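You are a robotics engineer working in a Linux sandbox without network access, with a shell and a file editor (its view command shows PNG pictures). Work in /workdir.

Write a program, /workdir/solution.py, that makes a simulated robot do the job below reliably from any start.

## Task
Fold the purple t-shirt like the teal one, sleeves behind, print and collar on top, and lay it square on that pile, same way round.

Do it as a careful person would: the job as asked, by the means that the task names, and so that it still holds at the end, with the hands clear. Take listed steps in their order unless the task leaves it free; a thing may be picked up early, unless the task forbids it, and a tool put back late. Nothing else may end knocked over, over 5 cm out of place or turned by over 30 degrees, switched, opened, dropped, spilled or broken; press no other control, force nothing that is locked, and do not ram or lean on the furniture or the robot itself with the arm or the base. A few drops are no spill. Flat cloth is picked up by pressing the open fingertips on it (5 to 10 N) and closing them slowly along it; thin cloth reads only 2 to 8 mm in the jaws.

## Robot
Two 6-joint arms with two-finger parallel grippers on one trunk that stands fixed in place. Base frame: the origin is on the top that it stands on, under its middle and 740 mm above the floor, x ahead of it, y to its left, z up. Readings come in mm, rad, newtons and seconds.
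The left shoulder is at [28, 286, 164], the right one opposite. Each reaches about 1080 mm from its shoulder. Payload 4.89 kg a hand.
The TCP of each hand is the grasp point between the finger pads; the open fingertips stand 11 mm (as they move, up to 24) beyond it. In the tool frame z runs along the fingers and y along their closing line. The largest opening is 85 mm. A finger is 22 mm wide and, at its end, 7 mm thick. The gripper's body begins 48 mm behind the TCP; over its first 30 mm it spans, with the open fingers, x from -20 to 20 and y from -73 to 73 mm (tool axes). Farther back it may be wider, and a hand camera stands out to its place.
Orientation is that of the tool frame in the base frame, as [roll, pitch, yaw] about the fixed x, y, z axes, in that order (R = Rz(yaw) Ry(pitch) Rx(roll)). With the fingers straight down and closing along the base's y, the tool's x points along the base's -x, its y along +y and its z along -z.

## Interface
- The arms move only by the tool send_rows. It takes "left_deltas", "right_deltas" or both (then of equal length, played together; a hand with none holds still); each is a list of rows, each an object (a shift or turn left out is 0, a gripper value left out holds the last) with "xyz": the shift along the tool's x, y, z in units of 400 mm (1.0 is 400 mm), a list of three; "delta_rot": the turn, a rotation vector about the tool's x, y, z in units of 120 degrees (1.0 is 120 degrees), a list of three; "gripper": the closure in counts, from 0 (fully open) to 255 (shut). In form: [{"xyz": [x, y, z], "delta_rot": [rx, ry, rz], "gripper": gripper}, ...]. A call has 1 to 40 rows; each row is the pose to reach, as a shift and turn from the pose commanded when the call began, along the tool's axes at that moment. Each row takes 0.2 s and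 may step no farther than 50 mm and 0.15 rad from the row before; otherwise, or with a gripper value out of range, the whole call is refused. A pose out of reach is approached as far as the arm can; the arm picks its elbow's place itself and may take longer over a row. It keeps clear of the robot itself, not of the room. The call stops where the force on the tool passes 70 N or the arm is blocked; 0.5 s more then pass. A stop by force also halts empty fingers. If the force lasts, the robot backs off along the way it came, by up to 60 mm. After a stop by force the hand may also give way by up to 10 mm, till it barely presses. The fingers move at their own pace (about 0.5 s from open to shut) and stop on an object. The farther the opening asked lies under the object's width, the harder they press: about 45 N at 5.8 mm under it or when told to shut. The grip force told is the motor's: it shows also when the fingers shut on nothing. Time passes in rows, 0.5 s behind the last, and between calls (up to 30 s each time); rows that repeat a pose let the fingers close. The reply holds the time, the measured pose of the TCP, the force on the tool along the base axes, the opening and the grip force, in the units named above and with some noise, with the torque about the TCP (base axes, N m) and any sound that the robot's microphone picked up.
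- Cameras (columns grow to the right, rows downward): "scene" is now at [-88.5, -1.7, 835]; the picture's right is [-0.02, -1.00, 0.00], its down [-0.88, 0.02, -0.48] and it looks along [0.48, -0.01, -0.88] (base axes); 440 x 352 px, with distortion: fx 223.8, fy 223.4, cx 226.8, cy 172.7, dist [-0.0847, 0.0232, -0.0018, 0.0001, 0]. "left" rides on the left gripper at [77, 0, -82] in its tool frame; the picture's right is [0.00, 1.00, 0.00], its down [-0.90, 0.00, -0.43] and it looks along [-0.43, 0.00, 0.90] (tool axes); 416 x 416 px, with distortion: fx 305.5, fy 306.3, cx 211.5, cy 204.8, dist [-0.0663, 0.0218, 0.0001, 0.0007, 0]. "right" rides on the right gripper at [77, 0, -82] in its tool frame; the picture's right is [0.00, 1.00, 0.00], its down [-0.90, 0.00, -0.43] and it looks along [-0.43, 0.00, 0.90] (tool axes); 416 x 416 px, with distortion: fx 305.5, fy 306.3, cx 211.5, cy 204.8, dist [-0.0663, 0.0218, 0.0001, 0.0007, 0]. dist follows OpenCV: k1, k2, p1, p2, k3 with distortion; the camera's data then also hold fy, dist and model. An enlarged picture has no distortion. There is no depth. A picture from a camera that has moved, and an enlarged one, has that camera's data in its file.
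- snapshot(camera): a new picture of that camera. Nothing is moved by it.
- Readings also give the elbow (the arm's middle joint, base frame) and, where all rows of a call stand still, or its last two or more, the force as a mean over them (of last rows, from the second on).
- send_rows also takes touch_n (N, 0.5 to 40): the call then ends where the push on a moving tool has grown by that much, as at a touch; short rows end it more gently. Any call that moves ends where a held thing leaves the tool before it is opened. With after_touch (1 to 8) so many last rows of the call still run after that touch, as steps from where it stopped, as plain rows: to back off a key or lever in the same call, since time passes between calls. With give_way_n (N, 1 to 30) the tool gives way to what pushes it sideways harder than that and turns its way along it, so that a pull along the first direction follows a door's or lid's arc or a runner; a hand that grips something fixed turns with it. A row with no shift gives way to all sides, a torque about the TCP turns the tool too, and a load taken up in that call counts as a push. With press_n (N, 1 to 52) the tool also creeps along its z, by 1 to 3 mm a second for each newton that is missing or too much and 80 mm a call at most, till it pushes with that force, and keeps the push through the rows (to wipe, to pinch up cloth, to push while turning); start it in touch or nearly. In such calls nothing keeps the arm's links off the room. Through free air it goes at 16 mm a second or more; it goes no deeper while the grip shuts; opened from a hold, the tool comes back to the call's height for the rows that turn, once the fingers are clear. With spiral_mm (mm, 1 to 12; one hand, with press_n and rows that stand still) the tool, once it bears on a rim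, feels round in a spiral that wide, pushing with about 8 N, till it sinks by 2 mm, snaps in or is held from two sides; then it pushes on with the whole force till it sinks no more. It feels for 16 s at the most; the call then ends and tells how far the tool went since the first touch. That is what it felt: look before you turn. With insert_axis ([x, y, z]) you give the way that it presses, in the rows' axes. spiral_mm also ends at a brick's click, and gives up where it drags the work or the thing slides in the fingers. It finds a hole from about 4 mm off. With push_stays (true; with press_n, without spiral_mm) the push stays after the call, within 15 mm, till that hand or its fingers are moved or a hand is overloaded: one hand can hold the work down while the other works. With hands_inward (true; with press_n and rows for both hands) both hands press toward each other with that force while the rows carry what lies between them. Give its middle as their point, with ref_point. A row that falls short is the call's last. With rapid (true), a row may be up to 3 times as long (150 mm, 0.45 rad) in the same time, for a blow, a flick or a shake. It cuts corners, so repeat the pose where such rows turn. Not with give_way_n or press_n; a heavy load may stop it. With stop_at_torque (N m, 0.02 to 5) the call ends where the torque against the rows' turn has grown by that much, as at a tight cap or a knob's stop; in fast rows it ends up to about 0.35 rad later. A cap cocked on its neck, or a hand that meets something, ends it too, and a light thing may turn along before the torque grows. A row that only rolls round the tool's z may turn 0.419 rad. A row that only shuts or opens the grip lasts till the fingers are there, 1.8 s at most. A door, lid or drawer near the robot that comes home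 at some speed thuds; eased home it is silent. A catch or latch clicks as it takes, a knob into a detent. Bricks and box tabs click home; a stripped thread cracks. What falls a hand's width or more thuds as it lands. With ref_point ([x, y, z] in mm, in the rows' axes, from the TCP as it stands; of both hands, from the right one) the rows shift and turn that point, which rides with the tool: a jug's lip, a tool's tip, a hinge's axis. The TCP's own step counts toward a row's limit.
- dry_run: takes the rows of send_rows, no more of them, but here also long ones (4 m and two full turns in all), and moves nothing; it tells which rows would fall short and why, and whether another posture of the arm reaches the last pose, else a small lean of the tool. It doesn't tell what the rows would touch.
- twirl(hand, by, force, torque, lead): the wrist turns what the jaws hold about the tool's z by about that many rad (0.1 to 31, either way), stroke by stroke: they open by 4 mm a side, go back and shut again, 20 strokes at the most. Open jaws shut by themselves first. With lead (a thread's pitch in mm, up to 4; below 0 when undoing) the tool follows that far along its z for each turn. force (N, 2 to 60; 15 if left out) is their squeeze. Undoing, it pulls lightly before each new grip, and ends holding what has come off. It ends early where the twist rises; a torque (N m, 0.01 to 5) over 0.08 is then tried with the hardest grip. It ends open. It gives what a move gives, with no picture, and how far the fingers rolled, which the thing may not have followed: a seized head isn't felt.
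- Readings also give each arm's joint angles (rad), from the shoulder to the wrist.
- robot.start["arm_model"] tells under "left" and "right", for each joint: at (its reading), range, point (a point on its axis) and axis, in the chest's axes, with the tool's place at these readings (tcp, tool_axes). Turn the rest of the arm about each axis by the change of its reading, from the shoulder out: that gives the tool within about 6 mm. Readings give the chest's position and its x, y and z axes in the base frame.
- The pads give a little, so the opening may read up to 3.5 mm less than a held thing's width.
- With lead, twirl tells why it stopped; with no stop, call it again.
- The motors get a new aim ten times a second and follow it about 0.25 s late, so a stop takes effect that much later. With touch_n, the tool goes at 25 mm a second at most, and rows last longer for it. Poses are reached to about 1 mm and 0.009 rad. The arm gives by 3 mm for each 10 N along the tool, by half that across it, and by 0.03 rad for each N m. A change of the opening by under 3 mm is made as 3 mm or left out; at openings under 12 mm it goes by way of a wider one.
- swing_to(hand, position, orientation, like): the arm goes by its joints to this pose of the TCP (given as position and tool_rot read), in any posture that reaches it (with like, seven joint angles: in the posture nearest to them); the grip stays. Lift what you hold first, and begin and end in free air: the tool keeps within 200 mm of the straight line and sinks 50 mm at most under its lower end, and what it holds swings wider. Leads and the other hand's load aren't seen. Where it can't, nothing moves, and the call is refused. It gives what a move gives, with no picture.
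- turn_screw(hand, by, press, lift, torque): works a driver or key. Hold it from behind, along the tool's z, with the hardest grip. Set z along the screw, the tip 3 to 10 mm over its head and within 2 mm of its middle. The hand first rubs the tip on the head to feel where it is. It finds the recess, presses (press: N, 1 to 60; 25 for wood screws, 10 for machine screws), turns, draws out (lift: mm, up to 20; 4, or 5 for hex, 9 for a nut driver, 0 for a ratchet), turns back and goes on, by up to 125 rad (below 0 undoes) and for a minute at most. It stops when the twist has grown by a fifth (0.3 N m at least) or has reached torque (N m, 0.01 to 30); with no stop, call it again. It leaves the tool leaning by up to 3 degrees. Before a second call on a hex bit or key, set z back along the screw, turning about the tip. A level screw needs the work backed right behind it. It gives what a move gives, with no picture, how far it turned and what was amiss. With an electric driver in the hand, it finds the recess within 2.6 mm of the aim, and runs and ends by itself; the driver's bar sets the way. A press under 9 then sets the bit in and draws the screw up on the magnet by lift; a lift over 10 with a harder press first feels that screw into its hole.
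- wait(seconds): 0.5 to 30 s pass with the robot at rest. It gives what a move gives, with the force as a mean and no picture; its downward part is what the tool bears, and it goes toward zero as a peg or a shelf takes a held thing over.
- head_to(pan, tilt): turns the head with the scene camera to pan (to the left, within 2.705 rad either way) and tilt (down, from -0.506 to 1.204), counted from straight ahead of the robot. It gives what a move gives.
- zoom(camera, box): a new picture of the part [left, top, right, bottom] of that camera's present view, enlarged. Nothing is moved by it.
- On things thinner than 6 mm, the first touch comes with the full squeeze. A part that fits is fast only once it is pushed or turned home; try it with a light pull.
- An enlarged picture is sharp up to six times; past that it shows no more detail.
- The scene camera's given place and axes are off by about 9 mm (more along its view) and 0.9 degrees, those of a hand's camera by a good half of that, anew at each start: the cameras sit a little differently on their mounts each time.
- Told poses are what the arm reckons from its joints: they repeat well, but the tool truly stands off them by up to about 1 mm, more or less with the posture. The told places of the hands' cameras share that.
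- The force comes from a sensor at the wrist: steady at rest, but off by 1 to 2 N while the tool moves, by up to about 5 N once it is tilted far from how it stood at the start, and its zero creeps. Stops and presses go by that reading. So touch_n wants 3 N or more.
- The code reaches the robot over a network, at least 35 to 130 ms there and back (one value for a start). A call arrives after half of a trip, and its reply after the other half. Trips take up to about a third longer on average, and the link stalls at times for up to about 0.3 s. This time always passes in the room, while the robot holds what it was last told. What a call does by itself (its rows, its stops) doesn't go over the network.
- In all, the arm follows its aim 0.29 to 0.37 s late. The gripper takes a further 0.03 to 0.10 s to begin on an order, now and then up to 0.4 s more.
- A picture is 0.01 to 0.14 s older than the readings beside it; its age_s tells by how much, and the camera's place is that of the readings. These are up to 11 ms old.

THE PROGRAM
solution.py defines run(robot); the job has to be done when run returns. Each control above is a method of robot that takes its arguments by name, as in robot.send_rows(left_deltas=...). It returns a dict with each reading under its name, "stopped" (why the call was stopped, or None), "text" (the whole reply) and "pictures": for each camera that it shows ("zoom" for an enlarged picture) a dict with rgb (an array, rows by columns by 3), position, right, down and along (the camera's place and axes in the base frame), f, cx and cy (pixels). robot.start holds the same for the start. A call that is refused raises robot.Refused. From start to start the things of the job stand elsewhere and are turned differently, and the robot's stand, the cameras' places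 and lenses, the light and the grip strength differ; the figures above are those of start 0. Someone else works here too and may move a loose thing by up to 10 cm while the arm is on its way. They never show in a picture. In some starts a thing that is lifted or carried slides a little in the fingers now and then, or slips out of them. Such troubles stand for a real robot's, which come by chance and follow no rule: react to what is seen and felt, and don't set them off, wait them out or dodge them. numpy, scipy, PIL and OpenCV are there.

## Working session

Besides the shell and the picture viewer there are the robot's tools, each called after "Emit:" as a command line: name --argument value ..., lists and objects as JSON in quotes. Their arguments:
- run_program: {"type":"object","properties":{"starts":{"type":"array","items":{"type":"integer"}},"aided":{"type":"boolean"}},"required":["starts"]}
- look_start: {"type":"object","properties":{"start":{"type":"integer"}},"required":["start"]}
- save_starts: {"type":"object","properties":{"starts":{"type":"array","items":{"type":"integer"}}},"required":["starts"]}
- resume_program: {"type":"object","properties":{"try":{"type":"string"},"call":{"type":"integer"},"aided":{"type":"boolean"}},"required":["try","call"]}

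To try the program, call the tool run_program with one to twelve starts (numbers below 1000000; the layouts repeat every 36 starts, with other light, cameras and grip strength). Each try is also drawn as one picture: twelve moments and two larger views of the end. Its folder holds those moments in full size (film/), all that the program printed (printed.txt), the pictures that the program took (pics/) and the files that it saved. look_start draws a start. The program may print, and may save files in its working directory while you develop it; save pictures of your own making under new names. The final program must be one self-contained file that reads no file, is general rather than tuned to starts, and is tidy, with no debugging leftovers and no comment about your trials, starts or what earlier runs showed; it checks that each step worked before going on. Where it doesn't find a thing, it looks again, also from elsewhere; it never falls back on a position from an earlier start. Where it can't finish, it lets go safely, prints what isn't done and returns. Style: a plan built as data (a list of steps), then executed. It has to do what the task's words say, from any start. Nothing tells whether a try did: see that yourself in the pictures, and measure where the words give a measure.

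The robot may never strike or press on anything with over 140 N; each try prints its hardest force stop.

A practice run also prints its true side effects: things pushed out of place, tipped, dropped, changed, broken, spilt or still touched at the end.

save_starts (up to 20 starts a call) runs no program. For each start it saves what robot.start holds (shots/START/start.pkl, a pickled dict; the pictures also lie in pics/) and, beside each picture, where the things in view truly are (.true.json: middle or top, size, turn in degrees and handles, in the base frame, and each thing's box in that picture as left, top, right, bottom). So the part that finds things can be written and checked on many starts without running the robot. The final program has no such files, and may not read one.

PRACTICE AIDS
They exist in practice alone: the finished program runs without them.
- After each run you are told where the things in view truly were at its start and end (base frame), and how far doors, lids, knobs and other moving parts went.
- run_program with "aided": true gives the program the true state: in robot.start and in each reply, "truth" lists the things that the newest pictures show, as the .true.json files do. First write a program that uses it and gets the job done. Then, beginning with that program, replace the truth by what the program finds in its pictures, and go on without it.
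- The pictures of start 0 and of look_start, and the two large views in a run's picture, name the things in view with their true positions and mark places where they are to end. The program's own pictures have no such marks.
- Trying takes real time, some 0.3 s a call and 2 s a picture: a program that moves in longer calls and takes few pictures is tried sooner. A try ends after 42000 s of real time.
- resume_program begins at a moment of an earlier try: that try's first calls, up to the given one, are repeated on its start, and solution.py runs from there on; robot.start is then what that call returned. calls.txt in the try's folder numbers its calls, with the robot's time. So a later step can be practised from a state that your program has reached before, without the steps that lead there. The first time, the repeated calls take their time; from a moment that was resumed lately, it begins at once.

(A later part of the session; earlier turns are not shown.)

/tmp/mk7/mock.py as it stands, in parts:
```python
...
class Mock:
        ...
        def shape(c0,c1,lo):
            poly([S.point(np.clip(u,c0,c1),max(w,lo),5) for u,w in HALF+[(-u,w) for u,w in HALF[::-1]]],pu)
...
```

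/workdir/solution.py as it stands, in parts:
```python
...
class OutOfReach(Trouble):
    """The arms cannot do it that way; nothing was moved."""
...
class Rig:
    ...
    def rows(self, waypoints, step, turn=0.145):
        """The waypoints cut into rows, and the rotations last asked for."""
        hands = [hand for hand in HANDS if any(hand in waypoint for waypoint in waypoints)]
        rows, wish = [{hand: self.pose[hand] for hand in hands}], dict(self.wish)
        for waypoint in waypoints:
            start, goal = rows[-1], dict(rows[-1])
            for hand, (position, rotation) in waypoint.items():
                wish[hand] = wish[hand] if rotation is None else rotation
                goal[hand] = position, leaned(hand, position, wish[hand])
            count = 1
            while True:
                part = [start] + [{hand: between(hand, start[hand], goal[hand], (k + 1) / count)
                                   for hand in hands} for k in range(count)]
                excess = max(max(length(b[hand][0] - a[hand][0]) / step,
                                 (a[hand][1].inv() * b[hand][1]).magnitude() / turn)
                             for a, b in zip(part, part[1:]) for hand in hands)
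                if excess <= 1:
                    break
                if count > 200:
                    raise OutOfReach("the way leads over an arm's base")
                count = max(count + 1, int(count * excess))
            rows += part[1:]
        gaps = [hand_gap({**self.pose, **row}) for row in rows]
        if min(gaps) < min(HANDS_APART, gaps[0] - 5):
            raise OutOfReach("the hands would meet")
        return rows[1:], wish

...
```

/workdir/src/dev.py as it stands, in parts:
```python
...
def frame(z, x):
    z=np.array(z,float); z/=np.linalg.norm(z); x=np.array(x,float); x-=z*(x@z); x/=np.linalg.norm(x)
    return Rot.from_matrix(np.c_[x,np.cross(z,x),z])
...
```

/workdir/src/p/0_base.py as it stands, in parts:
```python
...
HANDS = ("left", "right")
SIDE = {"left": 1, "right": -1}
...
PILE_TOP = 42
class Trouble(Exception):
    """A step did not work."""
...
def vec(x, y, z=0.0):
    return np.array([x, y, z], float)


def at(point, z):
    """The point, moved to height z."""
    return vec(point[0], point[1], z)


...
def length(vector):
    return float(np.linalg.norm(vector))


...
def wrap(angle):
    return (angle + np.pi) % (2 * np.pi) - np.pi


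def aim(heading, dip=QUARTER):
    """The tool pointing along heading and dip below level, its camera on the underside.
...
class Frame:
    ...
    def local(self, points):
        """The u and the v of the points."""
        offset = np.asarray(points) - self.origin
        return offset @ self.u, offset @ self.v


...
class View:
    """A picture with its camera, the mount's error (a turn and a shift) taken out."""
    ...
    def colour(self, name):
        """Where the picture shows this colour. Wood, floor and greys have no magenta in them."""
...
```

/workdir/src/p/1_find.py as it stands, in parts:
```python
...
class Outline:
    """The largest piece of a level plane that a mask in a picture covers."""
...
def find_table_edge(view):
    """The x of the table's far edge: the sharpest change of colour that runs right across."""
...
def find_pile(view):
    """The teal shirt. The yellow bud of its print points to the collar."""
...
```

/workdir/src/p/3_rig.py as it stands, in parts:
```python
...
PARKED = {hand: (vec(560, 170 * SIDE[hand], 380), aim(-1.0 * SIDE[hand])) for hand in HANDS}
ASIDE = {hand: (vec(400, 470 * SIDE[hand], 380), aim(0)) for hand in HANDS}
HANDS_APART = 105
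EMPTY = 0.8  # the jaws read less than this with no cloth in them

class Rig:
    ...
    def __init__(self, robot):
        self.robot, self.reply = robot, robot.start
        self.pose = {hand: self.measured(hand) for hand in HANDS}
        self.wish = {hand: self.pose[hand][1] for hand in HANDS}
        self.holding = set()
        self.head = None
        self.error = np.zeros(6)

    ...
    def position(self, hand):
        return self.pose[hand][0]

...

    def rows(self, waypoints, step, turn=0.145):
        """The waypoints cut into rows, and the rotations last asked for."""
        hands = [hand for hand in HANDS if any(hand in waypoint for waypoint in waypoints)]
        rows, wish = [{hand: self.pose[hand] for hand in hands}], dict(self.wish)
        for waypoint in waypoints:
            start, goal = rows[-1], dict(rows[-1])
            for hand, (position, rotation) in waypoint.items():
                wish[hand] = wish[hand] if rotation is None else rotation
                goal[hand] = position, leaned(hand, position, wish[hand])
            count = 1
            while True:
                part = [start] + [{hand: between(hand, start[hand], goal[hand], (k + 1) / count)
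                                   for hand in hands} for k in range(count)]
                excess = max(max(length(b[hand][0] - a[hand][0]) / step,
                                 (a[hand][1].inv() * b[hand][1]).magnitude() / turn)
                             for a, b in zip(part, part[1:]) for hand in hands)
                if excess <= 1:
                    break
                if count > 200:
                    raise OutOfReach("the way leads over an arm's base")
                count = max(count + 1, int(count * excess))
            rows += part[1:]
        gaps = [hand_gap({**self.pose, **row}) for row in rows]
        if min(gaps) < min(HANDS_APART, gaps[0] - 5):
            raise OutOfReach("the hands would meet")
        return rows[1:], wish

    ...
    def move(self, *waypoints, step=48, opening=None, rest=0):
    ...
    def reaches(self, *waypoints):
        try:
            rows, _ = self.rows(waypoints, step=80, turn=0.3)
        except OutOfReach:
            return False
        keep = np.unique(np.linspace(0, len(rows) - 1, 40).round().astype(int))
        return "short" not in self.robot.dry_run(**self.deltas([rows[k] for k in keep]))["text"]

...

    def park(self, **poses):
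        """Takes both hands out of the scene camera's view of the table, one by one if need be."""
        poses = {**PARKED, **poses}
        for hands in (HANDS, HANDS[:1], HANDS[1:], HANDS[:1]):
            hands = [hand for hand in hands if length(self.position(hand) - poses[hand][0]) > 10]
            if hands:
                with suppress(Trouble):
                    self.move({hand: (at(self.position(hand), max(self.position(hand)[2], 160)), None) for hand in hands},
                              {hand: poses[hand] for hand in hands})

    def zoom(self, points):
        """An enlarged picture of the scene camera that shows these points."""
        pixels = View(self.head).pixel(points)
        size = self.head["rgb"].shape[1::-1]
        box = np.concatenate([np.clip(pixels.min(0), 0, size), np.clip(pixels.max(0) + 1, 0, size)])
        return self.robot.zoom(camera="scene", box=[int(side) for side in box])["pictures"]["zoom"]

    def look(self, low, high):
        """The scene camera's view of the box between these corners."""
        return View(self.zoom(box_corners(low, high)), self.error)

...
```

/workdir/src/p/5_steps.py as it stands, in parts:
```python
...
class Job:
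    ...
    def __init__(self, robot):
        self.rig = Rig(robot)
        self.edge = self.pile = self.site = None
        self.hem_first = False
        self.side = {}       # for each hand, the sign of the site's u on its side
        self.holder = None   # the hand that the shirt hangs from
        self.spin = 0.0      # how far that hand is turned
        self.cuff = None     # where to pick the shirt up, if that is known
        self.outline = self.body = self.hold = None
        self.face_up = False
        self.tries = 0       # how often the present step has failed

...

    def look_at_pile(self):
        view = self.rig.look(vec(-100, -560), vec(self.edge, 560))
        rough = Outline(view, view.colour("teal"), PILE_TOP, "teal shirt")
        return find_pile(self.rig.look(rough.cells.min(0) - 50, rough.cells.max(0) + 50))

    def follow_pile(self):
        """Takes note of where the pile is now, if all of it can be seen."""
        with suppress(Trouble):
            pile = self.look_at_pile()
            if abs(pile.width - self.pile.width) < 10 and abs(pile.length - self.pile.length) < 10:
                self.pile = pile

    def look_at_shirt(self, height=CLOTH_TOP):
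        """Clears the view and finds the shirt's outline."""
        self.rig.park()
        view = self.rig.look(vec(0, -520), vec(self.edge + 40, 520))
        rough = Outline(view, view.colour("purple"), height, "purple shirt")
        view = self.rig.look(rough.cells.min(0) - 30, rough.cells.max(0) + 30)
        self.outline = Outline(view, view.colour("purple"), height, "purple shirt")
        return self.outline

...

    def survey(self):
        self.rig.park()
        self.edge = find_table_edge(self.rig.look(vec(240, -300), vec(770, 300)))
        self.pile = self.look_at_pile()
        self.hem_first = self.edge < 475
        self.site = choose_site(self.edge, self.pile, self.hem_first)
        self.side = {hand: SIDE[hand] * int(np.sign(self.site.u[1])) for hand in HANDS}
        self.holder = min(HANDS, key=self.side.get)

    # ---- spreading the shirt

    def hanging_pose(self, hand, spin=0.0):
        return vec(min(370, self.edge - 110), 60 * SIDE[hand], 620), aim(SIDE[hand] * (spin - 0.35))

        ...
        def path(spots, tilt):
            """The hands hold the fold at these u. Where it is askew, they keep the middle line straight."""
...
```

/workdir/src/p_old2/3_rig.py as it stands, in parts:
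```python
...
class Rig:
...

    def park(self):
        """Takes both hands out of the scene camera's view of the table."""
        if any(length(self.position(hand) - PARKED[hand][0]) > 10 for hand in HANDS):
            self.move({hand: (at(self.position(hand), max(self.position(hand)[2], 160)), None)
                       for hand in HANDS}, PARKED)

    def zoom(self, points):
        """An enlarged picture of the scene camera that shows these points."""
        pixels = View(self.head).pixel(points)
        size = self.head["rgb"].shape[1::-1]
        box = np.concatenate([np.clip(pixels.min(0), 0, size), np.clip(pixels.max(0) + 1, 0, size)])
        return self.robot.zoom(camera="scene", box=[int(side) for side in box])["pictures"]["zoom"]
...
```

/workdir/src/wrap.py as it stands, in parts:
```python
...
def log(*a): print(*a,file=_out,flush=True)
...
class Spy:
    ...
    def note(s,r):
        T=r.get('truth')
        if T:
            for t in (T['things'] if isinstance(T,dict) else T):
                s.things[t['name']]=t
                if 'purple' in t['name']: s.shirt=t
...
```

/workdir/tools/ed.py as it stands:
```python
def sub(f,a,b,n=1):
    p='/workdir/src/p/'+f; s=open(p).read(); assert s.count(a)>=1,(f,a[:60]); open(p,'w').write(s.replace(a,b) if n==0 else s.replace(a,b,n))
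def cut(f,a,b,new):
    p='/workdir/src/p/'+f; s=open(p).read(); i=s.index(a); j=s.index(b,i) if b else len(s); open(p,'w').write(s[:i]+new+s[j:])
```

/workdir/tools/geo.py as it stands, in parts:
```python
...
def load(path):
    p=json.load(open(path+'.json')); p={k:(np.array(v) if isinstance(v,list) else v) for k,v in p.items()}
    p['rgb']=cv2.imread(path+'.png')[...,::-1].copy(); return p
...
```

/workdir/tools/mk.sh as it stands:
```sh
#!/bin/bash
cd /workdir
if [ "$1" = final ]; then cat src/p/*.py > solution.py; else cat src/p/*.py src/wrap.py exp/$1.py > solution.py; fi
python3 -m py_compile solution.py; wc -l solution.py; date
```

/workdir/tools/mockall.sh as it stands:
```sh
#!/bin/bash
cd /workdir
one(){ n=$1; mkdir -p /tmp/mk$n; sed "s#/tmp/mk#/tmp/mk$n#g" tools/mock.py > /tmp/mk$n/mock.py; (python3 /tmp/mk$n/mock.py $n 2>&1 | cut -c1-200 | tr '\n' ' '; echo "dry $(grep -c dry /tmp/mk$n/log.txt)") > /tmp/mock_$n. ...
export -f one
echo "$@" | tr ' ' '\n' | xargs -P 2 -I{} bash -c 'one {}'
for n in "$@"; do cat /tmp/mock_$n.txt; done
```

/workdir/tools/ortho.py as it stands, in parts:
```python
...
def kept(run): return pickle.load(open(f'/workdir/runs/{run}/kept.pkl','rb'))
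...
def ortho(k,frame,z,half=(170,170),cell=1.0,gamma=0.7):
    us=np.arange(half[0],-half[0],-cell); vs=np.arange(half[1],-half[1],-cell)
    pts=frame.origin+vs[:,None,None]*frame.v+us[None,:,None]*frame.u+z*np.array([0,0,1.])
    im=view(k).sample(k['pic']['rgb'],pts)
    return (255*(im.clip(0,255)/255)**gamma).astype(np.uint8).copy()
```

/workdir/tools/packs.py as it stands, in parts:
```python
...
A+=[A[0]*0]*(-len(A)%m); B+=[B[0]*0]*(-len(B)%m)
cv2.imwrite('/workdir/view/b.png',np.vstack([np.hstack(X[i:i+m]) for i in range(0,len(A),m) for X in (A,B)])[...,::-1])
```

```bash
cd /workdir && cat src/wrap.py tools/mock.py tools/ed.py
```

```text
# ======== development wrapper ========
import pickle, time, traceback
_out=open('log.txt','w')
def log(*a): print(*a,file=_out,flush=True)
SPY=[]
class Spy:
    def __init__(s,robot):
        SPY.append(s); s._r=robot; s.start=robot.start; s.Refused=robot.Refused; s.tag=''; s.kept=[]; s.t0=time.time(); s.last=robot.start; s.things={}; s.shirt=None; s.note(robot.start)
    def note(s,r):
        T=r.get('truth')
        if T:
            for t in (T['things'] if isinstance(T,dict) else T):
                s.things[t['name']]=t
                if 'purple' in t['name']: s.shirt=t
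    def __getattr__(s,name):
        def call(**k):
            r=getattr(s._r,name)(**k); s.note(r)
            if 'left_position' in r: s.last=r
            if name=='dry_run':
                if 'short' in r['text']: log('   dry:',r['text'][:210].replace('\n',' | '))
            elif name in('snapshot','zoom'):
                for c,p in r['pictures'].items():
                    s.kept.append(dict(cam=('z'+k['camera'] if name=='zoom' else c),tag=s.tag,pic=p,truth=s.shirt,things=dict(s.things),t=s.last['clock'],err=getattr(s,'job',None) and s.job.rig.error,
                        cmd={h:(np.array(s.last[h+'_position']),Rotation.from_euler('xyz',s.last[h+'_tool_rot'])) for h in HANDS}))
            else:
                hs=[h for h in HANDS if h+'_deltas' in k]
                log(s.tag,name,len(k[hs[0]+'_deltas']) if hs else '','P' if 'press_n' in k else '','t',r['clock'],'real',round(time.time()-s.t0),r['stopped'] or '',*[f"{h[0]}{np.round(r[h+'_position']).astype(int).tolist()} w{r[h+'_width']}" for h in hs])
            return r
        return call
    def save(s): pickle.dump(s.kept,open('kept.pkl','wb'))
"""Kinematics-only stand-in for the robot with drawn pictures: flags rows that break limits."""
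import sys,pickle,json,copy,os,numpy as np,cv2
from scipy.spatial.transform import Rotation as Rot
sys.path.insert(0,'/workdir/tools')
D={}; src=open('/workdir/src/dev.py').read(); os.makedirs('/tmp/mk',exist_ok=True); os.chdir('/tmp/mk'); exec(src,D)
Chain,V,HANDS=D['Chain'],D['V'],D['HANDS']
PILES={0:(256,260,77),1:(305,244,109),2:(125,217,106),3:(292,219,121),4:(259,283,76),5:(287,246,102),6:(216,180,69),7:(222,130,80),8:(283,285,70),9:(240,256,79),10:(286,277,112),11:(265,300,70),12:(207,218,71),13:(205,220,93),14:(314,315,70),15:(200,218,85),16:(303,352,116),17:(319,313,105),18:(269,-278,-121),19:(294,344,73),20:(421,305,89),21:(250,-232,-107),22:(285,262,77),23:(273,276,104),24:(307,328,100),25:(299,276,82),26:(297,379,60),27:(326,311,113),28:(250,330,70),29:(241,245,91),30:(208,208,61),31:(302,304,106),32:(40,216,93),33:(324,418,88),34:(318,381,82),35:(230,201,74)}
EDGE=[550,562,448,486,634,546,484,460,630,564,610,570,444,462,620,390,508,512,648,504,600,646,605,586,546,600,494,564,484,405,505,540,350,490,564,510]
HALF=[(156,0),(156,240),(183,235),(230,302),(132,395),(52,430)]
class Mock:
    class Refused(Exception): pass
    def __init__(s,n,g):
        s.n=n; s.g=g
        s.start=pickle.load(open(f'/workdir/shots/{n}/start.pkl','rb'))
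        s.start['truth']=json.load(open(f'/workdir/shots/{n}/pics/000_scene.true.json'))
        s.C={h:Chain(s.start['arm_model'][h],V(0,0,164)) for h in HANDS}
        s.q={h:s.C[h].at.copy() for h in HANDS}; s.st=copy.deepcopy(s.start); s.t=0; s.w={h:85 for h in HANDS}
        s.pose={h:(np.array(s.st[h+'_position']),Rot.from_euler('xyz',s.st[h+'_tool_rot'])) for h in HANDS}
        t=0.97; s.head=dict(position=V(-90,0,835),right=V(0,-1,0),down=V(-np.sin(t),0,-np.cos(t)),along=V(np.cos(t),0,-np.sin(t)),f=224,cx=220,cy=176,rgb=np.zeros((352,440,3),np.uint8))
    def rep(s,**k):
        for h in HANDS:
            s.st[h+'_position']=list(s.pose[h][0].round(1)); s.st[h+'_tool_rot']=list(s.pose[h][1].as_euler('xyz')); s.st[h+'_width']=max(4.0,s.w[h])
        s.st['clock']=round(s.t,1); s.st['text']=''; s.st['stopped']=None
        return {**s.st,**k}
    def play(s,k,dry):
        bad=[]; n=0
        for h in HANDS:
            L=k.get(h+'_deltas')
            if not L: continue
            p0,r0=s.pose[h]; pp,rp=p0,r0; n=len(L); assert n<=40; q0=s.q[h]
            for i,row in enumerate(L):
                p=p0+r0.apply(np.array(row['xyz'])*400); r=r0*Rot.from_rotvec(np.array(row['delta_rot'])*np.radians(120))
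                if not dry and (np.linalg.norm(p-pp)>50.01 or (rp.inv()*r).magnitude()>0.1501): bad.append(('STEP',h,i))
                q=s.C[h].ik(p,r,q0)
                if q is None: bad.append(('IK',h,i,p.round())); break
                if ((q<s.C[h].lim[:,0]+.02)|(q>s.C[h].lim[:,1]-.02)).any(): bad.append(('LIM',h,i,p.round(),q.round(2)))
                if not dry and np.abs(q-q0).max()>0.6: bad.append(('FAST',h,i,p.round(),(q-q0).round(2)))
                if not dry and 'gripper' in row: assert 0<=row['gripper']<=255; s.w[h]=85*(1-row['gripper']/255)
                q0=q; pp,rp=p,r
            if not dry: s.pose[h]=(p,r); s.q[h]=q0
        return bad,n
    def send_rows(s,**k):
        bad,n=s.play(k,False)
        if bad: print('!!',s.n,s.spy().tag,bad[:2])
        s.t+=0.2*n+0.65
        return s.rep()
    def dry_run(s,**k):
        bad,_=s.play(k,True); return dict(text='short '+str(bad[0]) if bad else 'every row is in reach',stopped=None)
    def spy(s): return s.g['SPY'][0]
    def draw(s,p):
        g=s.g; v=g['View'](p); im=np.zeros((352,440,3),np.uint8); im[:]=(150,125,105); F=g['Frame']
        def poly(P,c): cv2.fillPoly(im,[(v.pixel(np.array(P))*16).clip(-1e5,1e5).astype(np.int32)],c,cv2.LINE_AA,4)
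        def rect(f,u0,u1,v0,v1,z,c): poly([f.point(u0,v0,z),f.point(u1,v0,z),f.point(u1,v1,z),f.point(u0,v1,z)],c)
        rect(F(V(0,0,0),0),-650,650,-150,EDGE[s.n],0,(135,92,60))
        x,y,a=PILES[s.n]; P=F(V(x,y,0),np.radians(a+90)); rect(P,-88,88,-109,109,34,(60,110,110)); rect(P,-30,30,-60,20,42,(190,185,170)); rect(P,-7,7,20,45,42,(180,140,50))
        tag=s.spy().tag; job=s.spy().job; pu=(85,58,100); S=job.site
        hf=job.hem_first; lo=208 if hf else 0
        def shape(c0,c1,lo):
            poly([S.point(np.clip(u,c0,c1),max(w,lo),5) for u,w in HALF+[(-u,w) for u,w in HALF[::-1]]],pu)
        def hull(P,c): cv2.fillConvexPoly(im,cv2.convexHull(v.pixel(np.array(P)).clip(-1e4,1e4).round().astype(np.int32)),c)
        if tag=='check_hem': h=min(job.edge-65,470); y=np.clip(S.point(0,200)[1],-70,70); rect(F(V(0,y,0),0),-152,152,*((150,h) if S.v[0]>0 else (270,550)),5,pu)
        elif tag=='turn_over':
            if job.rig.holding: rect(S,-152,152,208,436,5,pu)
        elif tag in('check_spread','fold_left'): shape(-300,300,lo)
        elif tag in('check_left','fold_right'): shape(*((-300,92) if job.side['left']>0 else (-92,300)),lo)
        elif tag=='check_strip': shape(-92,92,lo)
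        elif tag=='check_packet': rect(S,-92,92,205,430,12,pu)
        elif tag=='check_pile': rect(P,-92,92,-112,112,52,pu); rect(P,-12,12,-60,20,62,(190,185,170))
        elif tag=='take_sleeves':
            H=job.rig.position(job.holder); k=g['SIDE'][job.holder]
            hull([H+V(a,b,c) for a in(-45,45) for b in(-45,45) for c in(-100,-380)]+[H+V(20,-55*k,-465)],pu); hull([H+V(a,b-k*10,c) for a in(-10,10) for b in(-10,10) for c in(-180,-230)],(190,185,170))
        elif tag in('survey','hang_up'):
            t=[t for t in (s.start['truth']['things'] if isinstance(s.start['truth'],dict) else s.start['truth']) if 'purple' in t['name']][0]
            c=np.array(t['centre']); n=np.array(t['neck'])-c; f=F(c,np.arctan2(n[1],n[0])-np.arctan2(-55,25))
            poly([f.point(u,w,3) for u,w in((122,57),(98,-10),(100,-50),(60,-90),(-20,-100),(-80,-70),(-110,-25),(-90,50),(0,110),(50,110),(80,73))],pu)
        for h in HANDS:
            if tag=='calibrate':
                for lo,hi in (((-11,-7,-14),(11,7,24)),((-11,-13,-30),(11,13,6)),((-20,-50,-110),(20,50,-30))):
                    cv2.fillConvexPoly(im,cv2.convexHull(v.pixel(s.pose[h][0]+s.pose[h][1].apply(g['box_corners'](lo,hi))).round().astype(np.int32)),(50,50,50))
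        return {**p,'rgb':im}
    def snapshot(s,camera):
        c=s.head
        if camera!='scene':
            p,r=s.pose[camera]; c=dict(position=p+r.apply([77,0,-82]),right=r.apply([0,1,0]),down=r.apply([-.9,0,-.43]),along=r.apply([-.43,0,.9]),f=260,cx=220,cy=176)
        return s.rep(pictures={camera:s.draw(c)})
    def zoom(s,camera,box):
        assert box[2]>box[0] and box[3]>box[1]
        k=min(440/(box[2]-box[0]),352/(box[3]-box[1])); p=dict(s.head)
        p['f']=224*k; p['cx']=220+(220-(box[0]+box[2])/2)*k; p['cy']=176+(176-(box[1]+box[3])/2)*k
        return s.rep(pictures={'zoom':s.draw(p)})
    def __getattr__(s,a): return lambda **k: s.rep()
if __name__=='__main__':
    for n in sys.argv[1:]:
        g={'__name__':'sol'}; exec(open('/workdir/solution.py').read(),g); g['MOCK']=True; g['MOCK_START']=int(n); m=Mock(int(n),g); g['run'](m); print(n,'t',round(m.t))
def sub(f,a,b,n=1):
    p='/workdir/src/p/'+f; s=open(p).read(); assert s.count(a)>=1,(f,a[:60]); open(p,'w').write(s.replace(a,b) if n==0 else s.replace(a,b,n))
def cut(f,a,b,new):
    p='/workdir/src/p/'+f; s=open(p).read(); i=s.index(a); j=s.index(b,i) if b else len(s); open(p,'w').write(s[:i]+new+s[j:])
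```

Emit:
run_program --starts '[32]' --aided true

```text
start 32: the program ran to its end; ended at 85 s after 24 calls; force stops 0; side effects: none; picture: runs/017_start32/film.png
truly, at the start (base frame, mm): purple t-shirt middle [179.0, -66.0, 24.0], its own corners (two of the hem, then the upper outer ends) [[206.0, -53.0, 1.0], [182.0, -46.0, 1.0], [136.0, -99.0, 1.0], [178.0, 16.0, 7.0]], the middle of its top edge [191.0, -126.0, 10.0], 23% lying open
truly, at the end (base frame, mm): purple t-shirt middle [179.0, -66.0, 24.0], its own corners (two of the hem, then the upper outer ends) [[206.0, -53.0, 1.0], [182.0, -46.0, 1.0], [136.0, -99.0, 1.0], [178.0, 16.0, 7.0]], the middle of its top edge [191.0, -126.0, 10.0], 23% lying open
```

```bash
cd /workdir && cat runs/017_start32/log.txt | cut -c1-260 | grep -v "dry:" ; grep -c "dry:" runs/017_start32/log.txt; grep "dry:" runs/017_start32/log.txt | cut -c1-200 | sed 's/[0-9]\+/N/g' | sort | uniq -c | sort -rn | head; ls runs/017_start32 runs/017_start32/pics; cat > tools/kept.py <<'E'
import sys,pickle,numpy as np,cv2
k=pickle.load(open(f'/workdir/runs/{sys.argv[1]}/kept.pkl','rb'))
tags=sys.argv[2].split(','); cols=int(sys.argv[3]) if len(sys.argv)>3 else 3; W=int(sys.argv[4]) if len(sys.argv)>4 else 520
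ims=[]
for e in k:
    if e['tag'] in tags or tags==['all']:
        im=e['pic']['rgb'][...,::-1].copy(); s=min(W/im.shape[1],W*0.8/im.shape[0]); im=cv2.resize(im,None,fx=s,fy=s,interpolation=cv2.INTER_AREA)
        c=np.zeros((int(W*0.8),W,3),np.uint8); c[:im.shape[0],:im.shape[1]]=im[:c.shape[0],:W]; cv2.putText(c,f"{e['tag']} {e['cam']} t{e['t']}",(4,14),0,0.45,(0,255,255),1); ims.append(c)
while len(ims)%cols: ims.append(np.zeros_like(ims[0]))
cv2.imwrite('/workdir/view/b.png',np.vstack([np.hstack(ims[i:i+cols]) for i in range(0,len(ims),cols)]))
E
python3 tools/kept.py 017_start32 look,hand 3
```

```text
calibrate head_to   t 1.3 real 1 
calibrate send_rows 13  t 4.7 real 4  l[430, 200, 170] w0.0 r[430, -200, 170] w0.0
calibrate send_rows 6  t 6.8 real 6  l[220, 130, 170] w0.0 r[220, -130, 170] w0.0
calibrate send_rows 11  t 10.0 real 10  l[560, 170, 380] w0.0 r[560, -169, 380] w0.0
look send_rows 8  t 12.3 real 12  l[449, 400, 380] w0.0
look send_rows 3  t 13.8 real 13  l[400, 470, 380] w0.0
look send_rows 3  t 15.2 real 15  l[330, 500, 380] w0.0
look send_rows 5  t 17.0 real 17  l[480, 500, 300] w0.0
hand send_rows 10  t 19.8 real 19  l[230, 200, 380] w0.0
hand send_rows 8  t 22.2 real 22  l[400, 470, 380] w0.0
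hand send_rows 9  t 24.8 real 24  l[560, 169, 380] w0.0
layout 32
RESULT would go with ['left'] {'left': array([ 3.14, -0.13,  1.57])}
layout 2
RESULT would go with ['left'] {'left': array([3.14, 0.  , 1.57])}
1
      1    dry: left hand would fall short: row N, N, N, N, N, N, N (row N: the arm would meet the robot's body; short by N.N mm and N.N rad; another posture of the arm reaches the last pose)
runs/017_start32:
calls.txt
film
film.png
kept.pkl
log.txt
pics
printed.txt
solution.py

runs/017_start32/pics:
000_left.json
000_left.png
000_right.json
000_right.png
000_scene.json
000_scene.png
002_scene.json
002_scene.png
004_zoom.json
004_zoom.png
005_zoom.json
005_zoom.png
008_zoom.json
008_zoom.png
009_zoom.json
009_zoom.png
013_zoom.json
013_zoom.png
015_zoom.json
015_zoom.png
017_zoom.json
017_zoom.png
019_zoom.json
019_zoom.png
022_left.json
022_left.png
```

View /workdir/view/b.png

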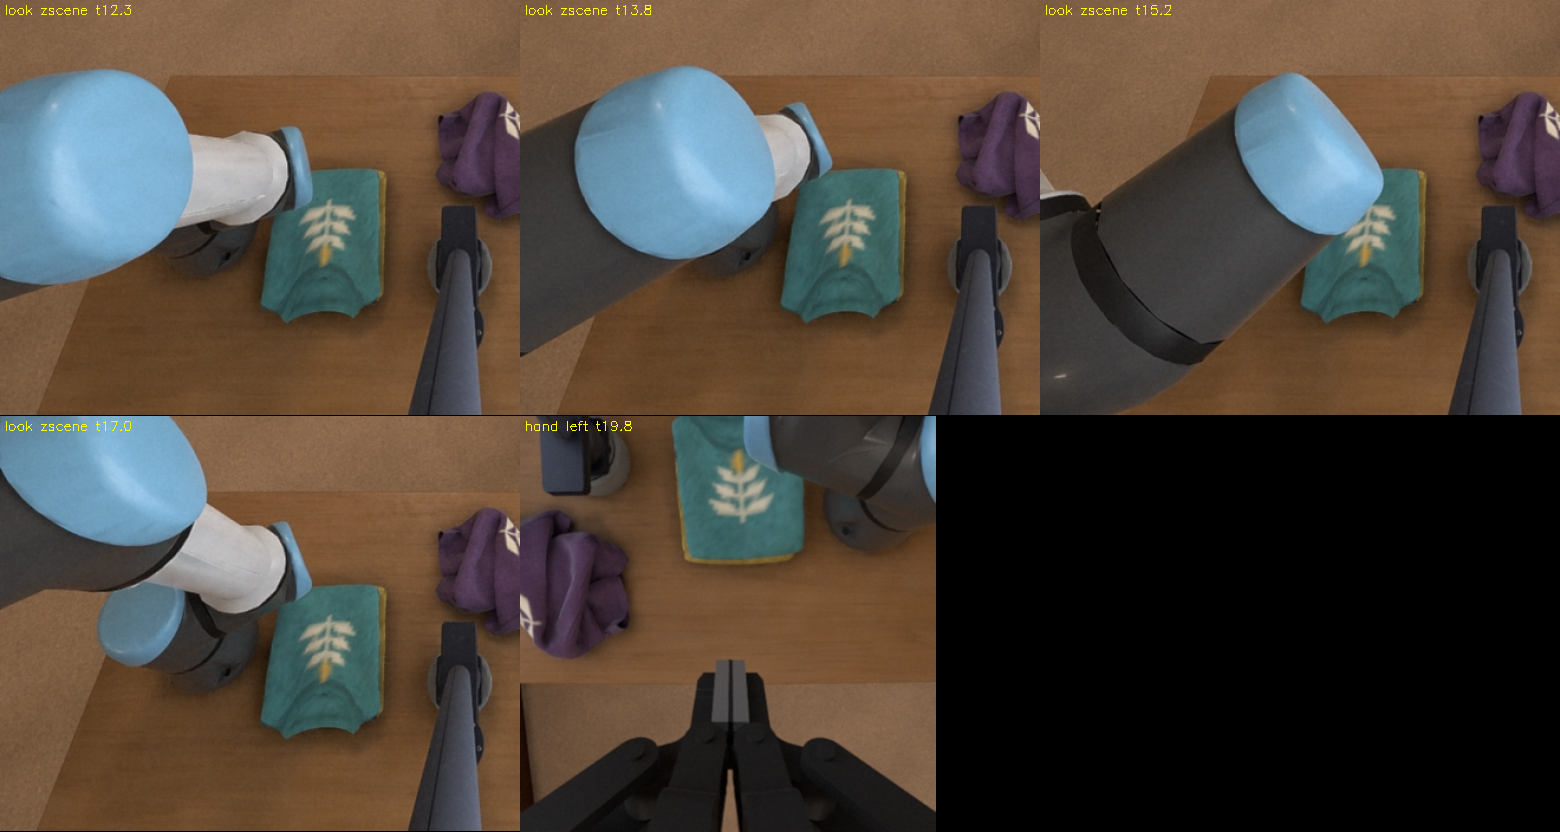

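```bash
cd /workdir && cp -r src/p src/p_old3 && python3 - <<'E'
import sys; sys.path.insert(0,'tools')
from ed import *
sub('3_rig.py','ASIDE = {hand: (vec(400, 470 * SIDE[hand], 380), aim(0)) for hand in HANDS}','ASIDE = {hand: (vec(480, 495 * SIDE[hand], 300), aim(0)) for hand in HANDS}')
sub('3_rig.py','''        self.holding = set()
''','''        self.holding = set()
        self.parking = dict(PARKED)
''')
sub('3_rig.py','def rows(self, waypoints, step, turn=0.145):','def rows(self, waypoints, step, apart=HANDS_APART):')
sub('3_rig.py','magnitude() / turn)','magnitude() / ROW_TURN)')
sub('3_rig.py','min(HANDS_APART, gaps[0] - 5)','min(apart, gaps[0] - 5)')
sub('3_rig.py','HANDS_APART = 105\n','HANDS_APART = 100\nROW_TURN = 0.145\n')
sub('3_rig.py','self.rows(waypoints, step=80, turn=0.3)','self.rows(waypoints, step=48, apart=HANDS_APART + 6)')
cut('3_rig.py','    def park(self, **poses):','    def zoom(','''    def park(self):
        """Takes both hands out of the scene camera's view of the table, one by one if need be."""
        for hands in (HANDS, HANDS[:1], HANDS[1:], HANDS[:1]):
            away = {hand: self.position(hand) for hand in hands
                    if length(self.position(hand) - self.parking[hand][0]) > 10}
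            if away:
                with suppress(Trouble):
                    self.move({hand: (at(place, max(place[2], 160)), None) for hand, place in away.items()},
                              {hand: self.parking[hand] for hand in away})

''')
cut('5_steps.py','    def look_at_pile(self):','    def look_at_shirt(','''    def look_at_pile(self):
        view = self.rig.look(vec(-130, -560), vec(self.edge, 560))
        rough = Outline(view, view.colour("teal"), PILE_TOP, "teal shirt")
        pile = find_pile(self.rig.look(rough.cells.min(0) - 50, rough.cells.max(0) + 50))
        if abs(pile.width - PILE_WIDTH) > 12 or abs(pile.length - PILE_LENGTH) > 12:
            raise Trouble("the teal shirt is partly hidden")
        return pile

    def follow_pile(self):
        """Takes note of where the pile is now, if all of it can be seen."""
        with suppress(Trouble):
            self.pile = self.look_at_pile()

''')
E
grep -n "PILE_TOP = " src/p/*.py; cat tools/sites.py | head -30; ls tools
```

```text
src/p/0_base.py:45:PILE_TOP = 42
import sys; sys.path.insert(0,'/workdir/tools')
from ortho import *
globals().update({k:v for k,v in P.items() if not k.startswith('__')})
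PILES={0:(256,260,77),1:(305,244,109),2:(125,217,106),3:(292,219,121),4:(259,283,76),5:(287,246,102),6:(216,180,69),7:(222,130,80),8:(283,285,70),9:(240,256,79),10:(286,277,112),11:(265,300,70),12:(207,218,71),13:(205,220,93),14:(314,315,70),15:(200,218,85),16:(303,352,116),17:(319,313,105),18:(269,-278,-121),19:(294,344,73),20:(421,305,89),21:(250,-232,-107),22:(285,262,77),23:(273,276,104),24:(307,328,100),25:(299,276,82),26:(297,379,60),27:(326,311,113),28:(250,330,70),29:(241,245,91),30:(208,208,61),31:(302,304,106),32:(40,216,93),33:(324,418,88),34:(318,381,82),35:(230,201,74)}
EDGE=[550,562,448,486,634,546,484,460,630,564,610,570,444,462,620,390,508,512,648,504,600,646,605,586,546,600,494,564,484,405,505,540,350,490,564,510]
HALF=[(152,0),(152,240),(183,235),(230,302),(132,395),(52,430)]
if __name__=='__main__':
  I=[]
  for n in range(36):
    x,y,a=PILES[n]; pile=Pile(Frame(vec(x,y),np.radians(a+90)),180,220); hf=EDGE[n]<int(sys.argv[1])
    S=choose_site(EDGE[n],pile,hf); im=np.full((200,280,3),40,np.uint8); px=lambda p:(int(140-p[1]/4),int(175-p[0]/4))
    cv2.rectangle(im,px((EDGE[n],560)),px((-100,-560)),(70,100,140),-1)
    for b,r in ((vec(0,0),55),(ARM_BASE['left'],76),(ARM_BASE['right'],76)): cv2.circle(im,px(b),r//4,(200,200,200),-1)
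    cv2.fillPoly(im,[np.array([px(pile.frame.point(u,v)) for u,v in((-94,-114),(94,-114),(94,114),(-94,114))])],(140,140,40))
    pts=[S.point(u,max(v,208) if hf else v) for u,v in HALF+[(-u,v) for u,v in HALF[::-1]]]
    cv2.polylines(im,[np.array([px(p) for p in pts])],True,(255,120,200),2)
    cv2.putText(im,f'{n} {S.origin[0]:.0f},{S.origin[1]:.0f} {np.degrees(S.angle):.0f} gap {off_pile(pile,np.array(pts)).min():.0f}',(2,12),0,0.42,(0,255,255),1); I.append(im)
  cv2.imwrite('/workdir/view/a.png',np.vstack([np.hstack(I[i:i+6]) for i in range(0,36,6)]))
arm.py
chk.py
crease.py
cuff.py
cuff2.py
cuffs.py
ed.py
ends.py
geo.py
hang.py
hang2.py
hang3.py
hang4.py
hang5.py
kept.py
lay.py
mk.sh
mock.py
mockall.sh
ortho.py
packs.py
pics.py
sheet.py
sites.py
stages.py
strip.py
tuck.py
```

```bash
cd /workdir && cat tools/ortho.py | head -20; cat > /tmp/pl.py <<'E'
import sys,glob,pickle; sys.path.insert(0,'/workdir/tools')
import numpy as np
P={}; exec(''.join(open(f).read() for f in sorted(glob.glob('/workdir/src/p/[0-2]*.py'))),P); globals().update({k:v for k,v in P.items() if not k.startswith('__')})
for d in sorted(glob.glob('/workdir/runs/01[56]_*')):
    K=pickle.load(open(d+'/kept.pkl','rb')); out=[]
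    prev=None
    for e in K:
        if e['cam']=='zscene' and e['tag'] in('survey','turn_over','fold_left','fold_right','stack') and e['pic']['f']>450:
            v=View(e['pic'],e['err'])
            try: p=find_pile(v)
            except Exception as x: continue
            T=[t for n,t in e['things'].items() if 'teal' in n]
            c=np.array(T[0]['centre'] if 'centre' in T[0] else T[0]['middle']) if T else np.zeros(3)
            du,dv=p.frame.local(c)
            out.append(f"{e['tag'][:6]}:{p.width:.0f}x{p.length:.0f}({du:.0f},{dv:.0f})")
    print(d[-12:],*out[:8])
E
python3 /tmp/pl.py
```

```text
import pickle,sys,numpy as np,cv2,glob,importlib.util
def program():
    ns={}
    exec(''.join(open(f).read() for f in sorted(glob.glob('/workdir/src/p/*.py'))),ns); return ns
P=program()
def kept(run): return pickle.load(open(f'/workdir/runs/{run}/kept.pkl','rb'))
def view(k): return P['View'](k['pic'],k['err'] if k['cam'] in('zscene','scene') and k['err'] is not None else np.zeros(6))
def ortho(k,frame,z,half=(170,170),cell=1.0,gamma=0.7):
    us=np.arange(half[0],-half[0],-cell); vs=np.arange(half[1],-half[1],-cell)
    pts=frame.origin+vs[:,None,None]*frame.v+us[None,:,None]*frame.u+z*np.array([0,0,1.])
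    im=view(k).sample(k['pic']['rgb'],pts)
    return (255*(im.clip(0,255)/255)**gamma).astype(np.uint8).copy()
s/015_start0 survey:178x220(-1,-0) turn_o:180x219(-1,-0) fold_l:179x220(-1,-0) fold_r:179x219(-1,-0) stack:179x220(-1,-0)
s/015_start1 survey:162x219(-11,-3) survey:178x221(-1,-3) turn_o:178x221(-1,-3) fold_l:179x220(-1,-3) fold_r:179x219(-2,-2) stack:179x219(-2,-2)
/015_start14 survey:179x220(1,0) turn_o:179x220(-0,0) fold_l:178x221(1,-0) fold_r:179x219(0,1) stack:179x220(-0,0)
/015_start18 survey:178x219(-2,6)
/015_start20 survey:178x220(-0,-2) turn_o:179x220(-1,-1) fold_l:178x220(-0,-2) fold_r:178x220(-0,-2) stack:177x220(-1,-2)
/015_start21 survey:143x198(-18,-7) survey:179x219(-3,5)
/015_start26 survey:178x219(-2,1) turn_o:178x218(-2,2) fold_l:178x218(-2,2) fold_r:178x219(-2,1) stack:179x218(-2,2)
s/015_start3 survey:177x218(1,-4) survey:179x217(0,-3) turn_o:179x217(0,-3) fold_l:179x217(0,-3) fold_r:179x217(0,-3) stack:179x218(0,-3)
/015_start30 survey:176x184(-0,19) survey:178x218(-2,1) turn_o:178x218(-2,1) fold_l:178x218(-2,1) fold_r:178x218(-2,1) stack:178x219(-2,1)
s/015_start5 survey:176x218(-2,-4) turn_o:177x218(-2,-4) fold_l:176x218(-2,-4) fold_r:177x218(-3,-3) stack:177x218(-3,-3)
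s/015_start6 survey:178x219(-0,2) turn_o:179x219(-1,2) fold_l:178x219(-0,2) fold_r:178x219(-1,2) stack:178x219(-1,2)
s/015_start9 survey:177x218(-2,0) turn_o:177x218(-1,0) fold_l:177x218(-2,0) fold_r:177x218(-2,0) stack:177x218(-2,0)
/016_start12 survey:177x218(-3,-0) turn_o:177x219(-2,-0) fold_l:177x218(-3,-0) fold_r:177x218(-2,-0) stack:177x218(-3,-0)
/016_start13 survey:177x218(-3,-0)
/016_start15 survey:178x217(-3,1)
/016_start18 survey:178x219(-2,6)
s/016_start2 survey:174x221(-2,-2)
/016_start21 survey:144x199(-17,-7) survey:177x220(-1,5) turn_o:178x219(-2,5)
/016_start26 survey:179x218(-2,2) turn_o:179x219(-2,1) fold_l:179x219(-2,1) fold_r:178x219(-2,1) stack:179x218(-2,2)
/016_start29 survey:179x221(1,0) turn_o:179x221(1,0) fold_l:179x221(1,0) fold_l:180x220(-0,1)
/016_start30 survey:176x181(-1,20) survey:178x219(-2,1) turn_o:178x218(-2,2) fold_l:178x219(-2,2) fold_r:178x219(-2,1) stack:177x219(-1,2)
/016_start32
s/016_start5 survey:176x218(-2,-4) turn_o:176x217(-3,-4) fold_l:177x219(-2,-4) fold_r:176x219(-3,-4) stack:177x220(-2,-4)
s/016_start7 survey:179x219(-1,-1)
```

```bash
cd /workdir && cat > /tmp/o.py <<'E'
import sys; sys.path.insert(0,'/workdir/tools')
from ortho import *
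F=P['Frame'](P['vec'](200,0),0.)
ims=[]
for run,tag,idx in (('016_start32','survey',1),('017_start32','look',3),('016_start2','survey',1)):
    k=[e for e in kept(run) if e['tag']==tag][idx]
    im=ortho(k,F,5,(560,350),1.6)[...,::-1].copy()
    for x in range(-100,551,100):
        for y in range(-500,501,100):
            cv2.circle(im,(int((560-y)/1.6),int((550-x)/1.6)),2 if (x or y) else 5,(0,255,255),-1)
    ims.append(im)
cv2.imwrite('/workdir/view/b.png',np.vstack(ims))
E
python3 /tmp/o.py
```

```text
(no output)
```

View /workdir/view/b.png

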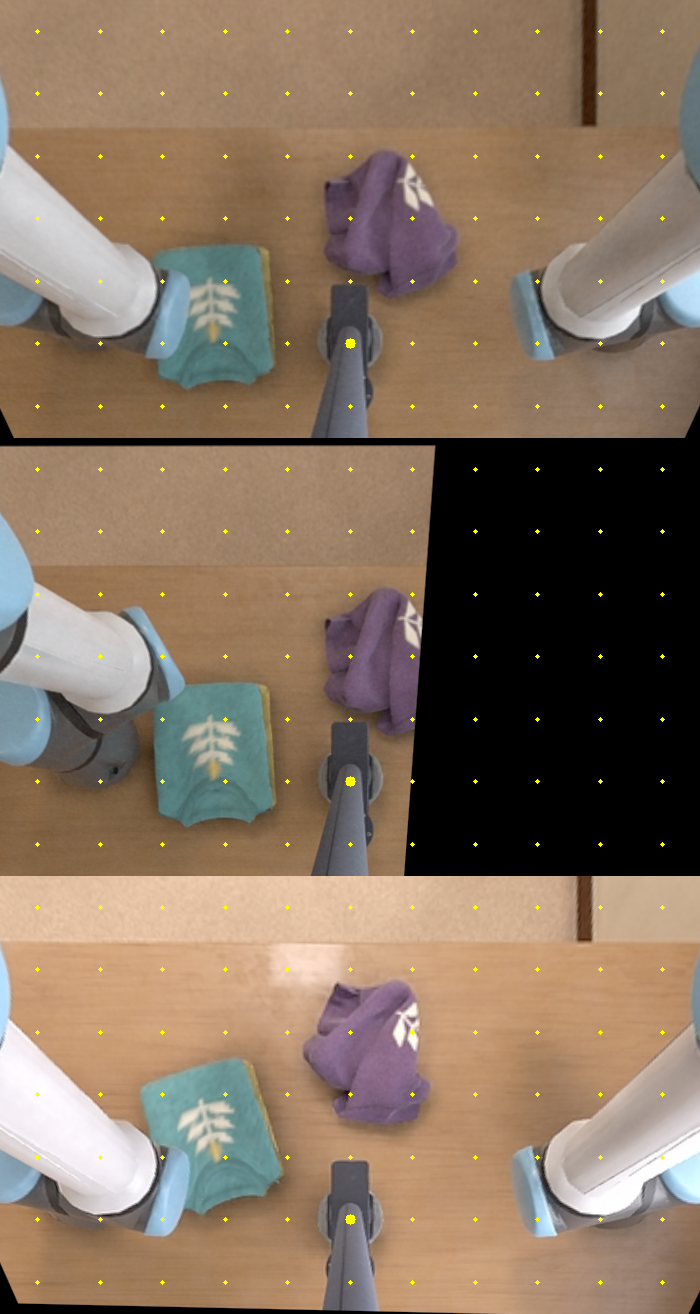

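```bash
cd /workdir && python3 - <<'E'
import sys; sys.path.insert(0,'tools')
from ed import *
sub('0_base.py','PILE_TOP = 42\n','PILE_WIDTH = 178        # as the scene camera sees its top\nPILE_LENGTH = 219\nPILE_TOP = 42\n')
cut('5_steps.py','    def survey(self):','        self.hem_first = ','''    def survey(self):
        """Finds the table's edge and the pile. An arm that hides the pile is parked farther aside."""
        rig = self.rig
        for aside in ([], ["left"], ["right"]):
            rig.parking = {hand: (ASIDE if hand in aside else PARKED)[hand] for hand in HANDS}
            rig.park()
            self.edge = find_table_edge(rig.look(vec(240, -300), vec(770, 300)))
            with suppress(Trouble):
                self.pile = self.look_at_pile()
                break
        else:
            raise Trouble("the teal shirt is not in full view")
''')
s=open('src/wrap.py').read()
s=s.replace("""            r=getattr(s._r,name)(**k); s.note(r)
""","""            if s.last['clock']>CAP: raise Cap('time cap')
            r=getattr(s._r,name)(**k); s.note(r)
""").replace("SPY=[]\n","SPY=[]; CAP=330\nclass Cap(Exception): pass\n")
s=s.replace("""for h in hs])
            return r""","""for h in hs])
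                if 'short' in r['text'][:400] or 'sound' in r['text'] or 'thud' in r['text']: log('      text:',[l[:200] for l in r['text'].split('\\n') if 'short' in l or 'sound' in l or 'thud' in l])
            return r""")
open('src/wrap.py','w').write(s)
E
tools/mk.sh h1 && time tools/mockall.sh 18 21 32 2
```

```text
1312 solution.py
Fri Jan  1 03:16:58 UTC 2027
The purple t-shirt lies folded on the pile. 18 t 145 dry 0
Could not fold up the hem: the hands would meet. Could not fold up the hem: the hands would meet. Could not fold up the hem: the hands would meet. Not done: fold up the hem; see the packet's size; lay it on the pile; see it lie square, print up. 21 t 130 dry 0
The purple t-shirt lies folded on the pile. 32 t 116 dry 0
The purple t-shirt lies folded on the pile. 2 t 114 dry 0
real	2m12.618s
user	2m58.503s
sys	0m1.135s
```

```bash
cd /workdir && grep -n "fold_hem" /tmp/mk21/log.txt | head; cat > /tmp/dbg.py <<'E'
import sys,re
s=open('/workdir/solution.py').read()
s=s.replace('''            raise OutOfReach("the hands would meet")''','''            import traceback as tb; log('MEET',apart,np.round(gaps),[f.name for f in tb.extract_stack()][-5:]); raise OutOfReach("the hands would meet")''')
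open('/tmp/sol_dbg.py','w').write(s)
E
python3 /tmp/dbg.py; sed 's#/workdir/solution.py#/tmp/sol_dbg.py#; s#/tmp/mk#/tmp/mkd#g' tools/mock.py > /tmp/mockd.py; python3 /tmp/mockd.py 21 | tail -1; grep -A3 MEET /tmp/mkd/log.txt | grep -v "^--" | tail -30 | cut -c1-260
```

```text
42:fold_hem send_rows 8  t 94.0 real 3  l[595, 152, 75] w40.0 r[567, 17, 73] w40.0
43:fold_hem send_rows 3  t 95.2 real 3  l[595, 152, 33] w40.0 r[567, 17, 31] w40.0
44:fold_hem send_rows 6 P t 97.0 real 3  l[595, 152, 33] w4.0 r[567, 17, 31] w4.0
45:fold_hem send_rows 16  t 100.9 real 3  l[200, 225, 46] w4.0 r[166, 102, 46] w4.0
46:!! fold_hem OutOfReach('the hands would meet')
47:fold_hem send_rows 4  t 102.3 real 3  l[200, 225, 136] w40.0 r[166, 102, 136] w40.0
49:fold_hem send_rows 8  t 107.6 real 3  l[591, 150, 74] w40.0 r[562, 15, 74] w40.0
50:fold_hem send_rows 3  t 108.9 real 3  l[591, 150, 32] w40.0 r[562, 15, 32] w40.0
51:fold_hem send_rows 6 P t 110.7 real 3  l[591, 150, 32] w4.0 r[562, 15, 32] w4.0
52:fold_hem send_rows 16  t 114.6 real 3  l[196, 224, 46] w4.0 r[165, 99, 46] w4.0
21 t 130
MEET 106 [340. 310. 280. 250. 220. 190. 161. 132. 132. 132. 132. 132. 132. 132.
 132. 132. 132. 132. 132. 132. 132. 132. 128. 116. 106.  97.  95. 101.
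 104. 104.] ['fold_hem', 'carry_over', 'pick_up', 'reaches', 'rows']
MEET 106 [340. 305. 270. 235. 200. 165. 131.  98.  98.  98.  98.  98.  98.  98.
  98.  98.  98.  98.  98.  98.  95.  93.  84.  79.  66.  59.  60.  69.
  82.  87.  91.] ['fold_hem', 'carry_over', 'pick_up', 'reaches', 'rows']
MEET 106 [340. 310. 280. 250. 220. 190. 161. 132. 132. 132. 132. 132. 132. 132.
 132. 132. 132. 132. 132. 132. 132. 132. 122. 109.  96.  83.  89.  95.
  98.  97.] ['fold_hem', 'carry_over', 'pick_up', 'reaches', 'rows']
MEET 106 [340. 310. 280. 250. 220. 190. 161. 132. 132. 132. 132. 132. 132. 132.
 132. 132. 132. 132. 132. 132. 132. 132. 121. 110. 104.  98. 100. 106.] ['fold_hem', 'carry_over', 'pick_up', 'reaches', 'rows']
MEET 106 [340. 326. 311. 297. 283. 268. 254. 240. 225. 211. 197. 182. 168. 154.
 140. 125. 111.  98.  98.  98.  98.  98.  98.  98.  98.  98.  98.  98.
  98.  98.  87.  78.  68.  68.  51.  35.  51.  69.  79.  83.] ['fold_hem', 'carry_over', 'pick_up', 'reaches', 'rows']
MEET 106 [340. 328. 315. 303. 290. 278. 266. 253. 241. 229. 217. 204. 192. 180.
 168. 156. 144. 132. 132. 132. 132. 132. 132. 132. 132. 132. 132. 132.
 132. 132. 132. 132. 128. 116. 106.  97.  95. 101. 104. 104.] ['fold_hem', 'carry_over', 'pick_up', 'reaches', 'rows']
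MEET 106 [340. 328. 315. 303. 291. 278. 266. 254. 241. 229. 217. 204. 192. 180.
 168. 156. 144. 132. 132. 132. 132. 132. 132. 132. 132. 132. 132. 132.
 132. 132. 132. 132. 122. 109.  96.  83.  89.  95.  98.  97.] ['fold_hem', 'carry_over', 'pick_up', 'reaches', 'rows']
MEET 106 [340. 327. 313. 300. 286. 271. 257. 242. 227. 212. 198. 183. 168. 153.
 139. 124. 111.  98.  98.  98.  98.  98.  98.  98.  98.  98.  98.  98.
  98.  98.  95.  93.  84.  79.  66.  59.  60.  69.  82.  87.  91.] ['fold_hem', 'carry_over', 'pick_up', 'reaches', 'rows']
MEET 106 [340. 300. 260. 220. 180. 141. 102.  64.  64.  64.  64.  64.  64.  64.
  64.  64.  64.  64.  64.  64.  63.  63.  64.  68.  58.  55.  55.  64.
  79.  85.  90.] ['fold_hem', 'carry_over', 'pick_up', 'reaches', 'rows']
fold_hem send_rows 8  t 121.9 real 4  l[587, 154, 75] w40.0 r[559, 19, 73] w40.0
MEET 100 [115. 115.  97. 104. 107. 108.] ['fold_hem', 'carry_over', 'slip_off', 'release', 'rows']
!! fold_hem OutOfReach('the hands would meet')
fold_hem send_rows 4  t 130.3 real 4  l[200, 225, 136] w40.0 r[166, 102, 136] w40.0
```

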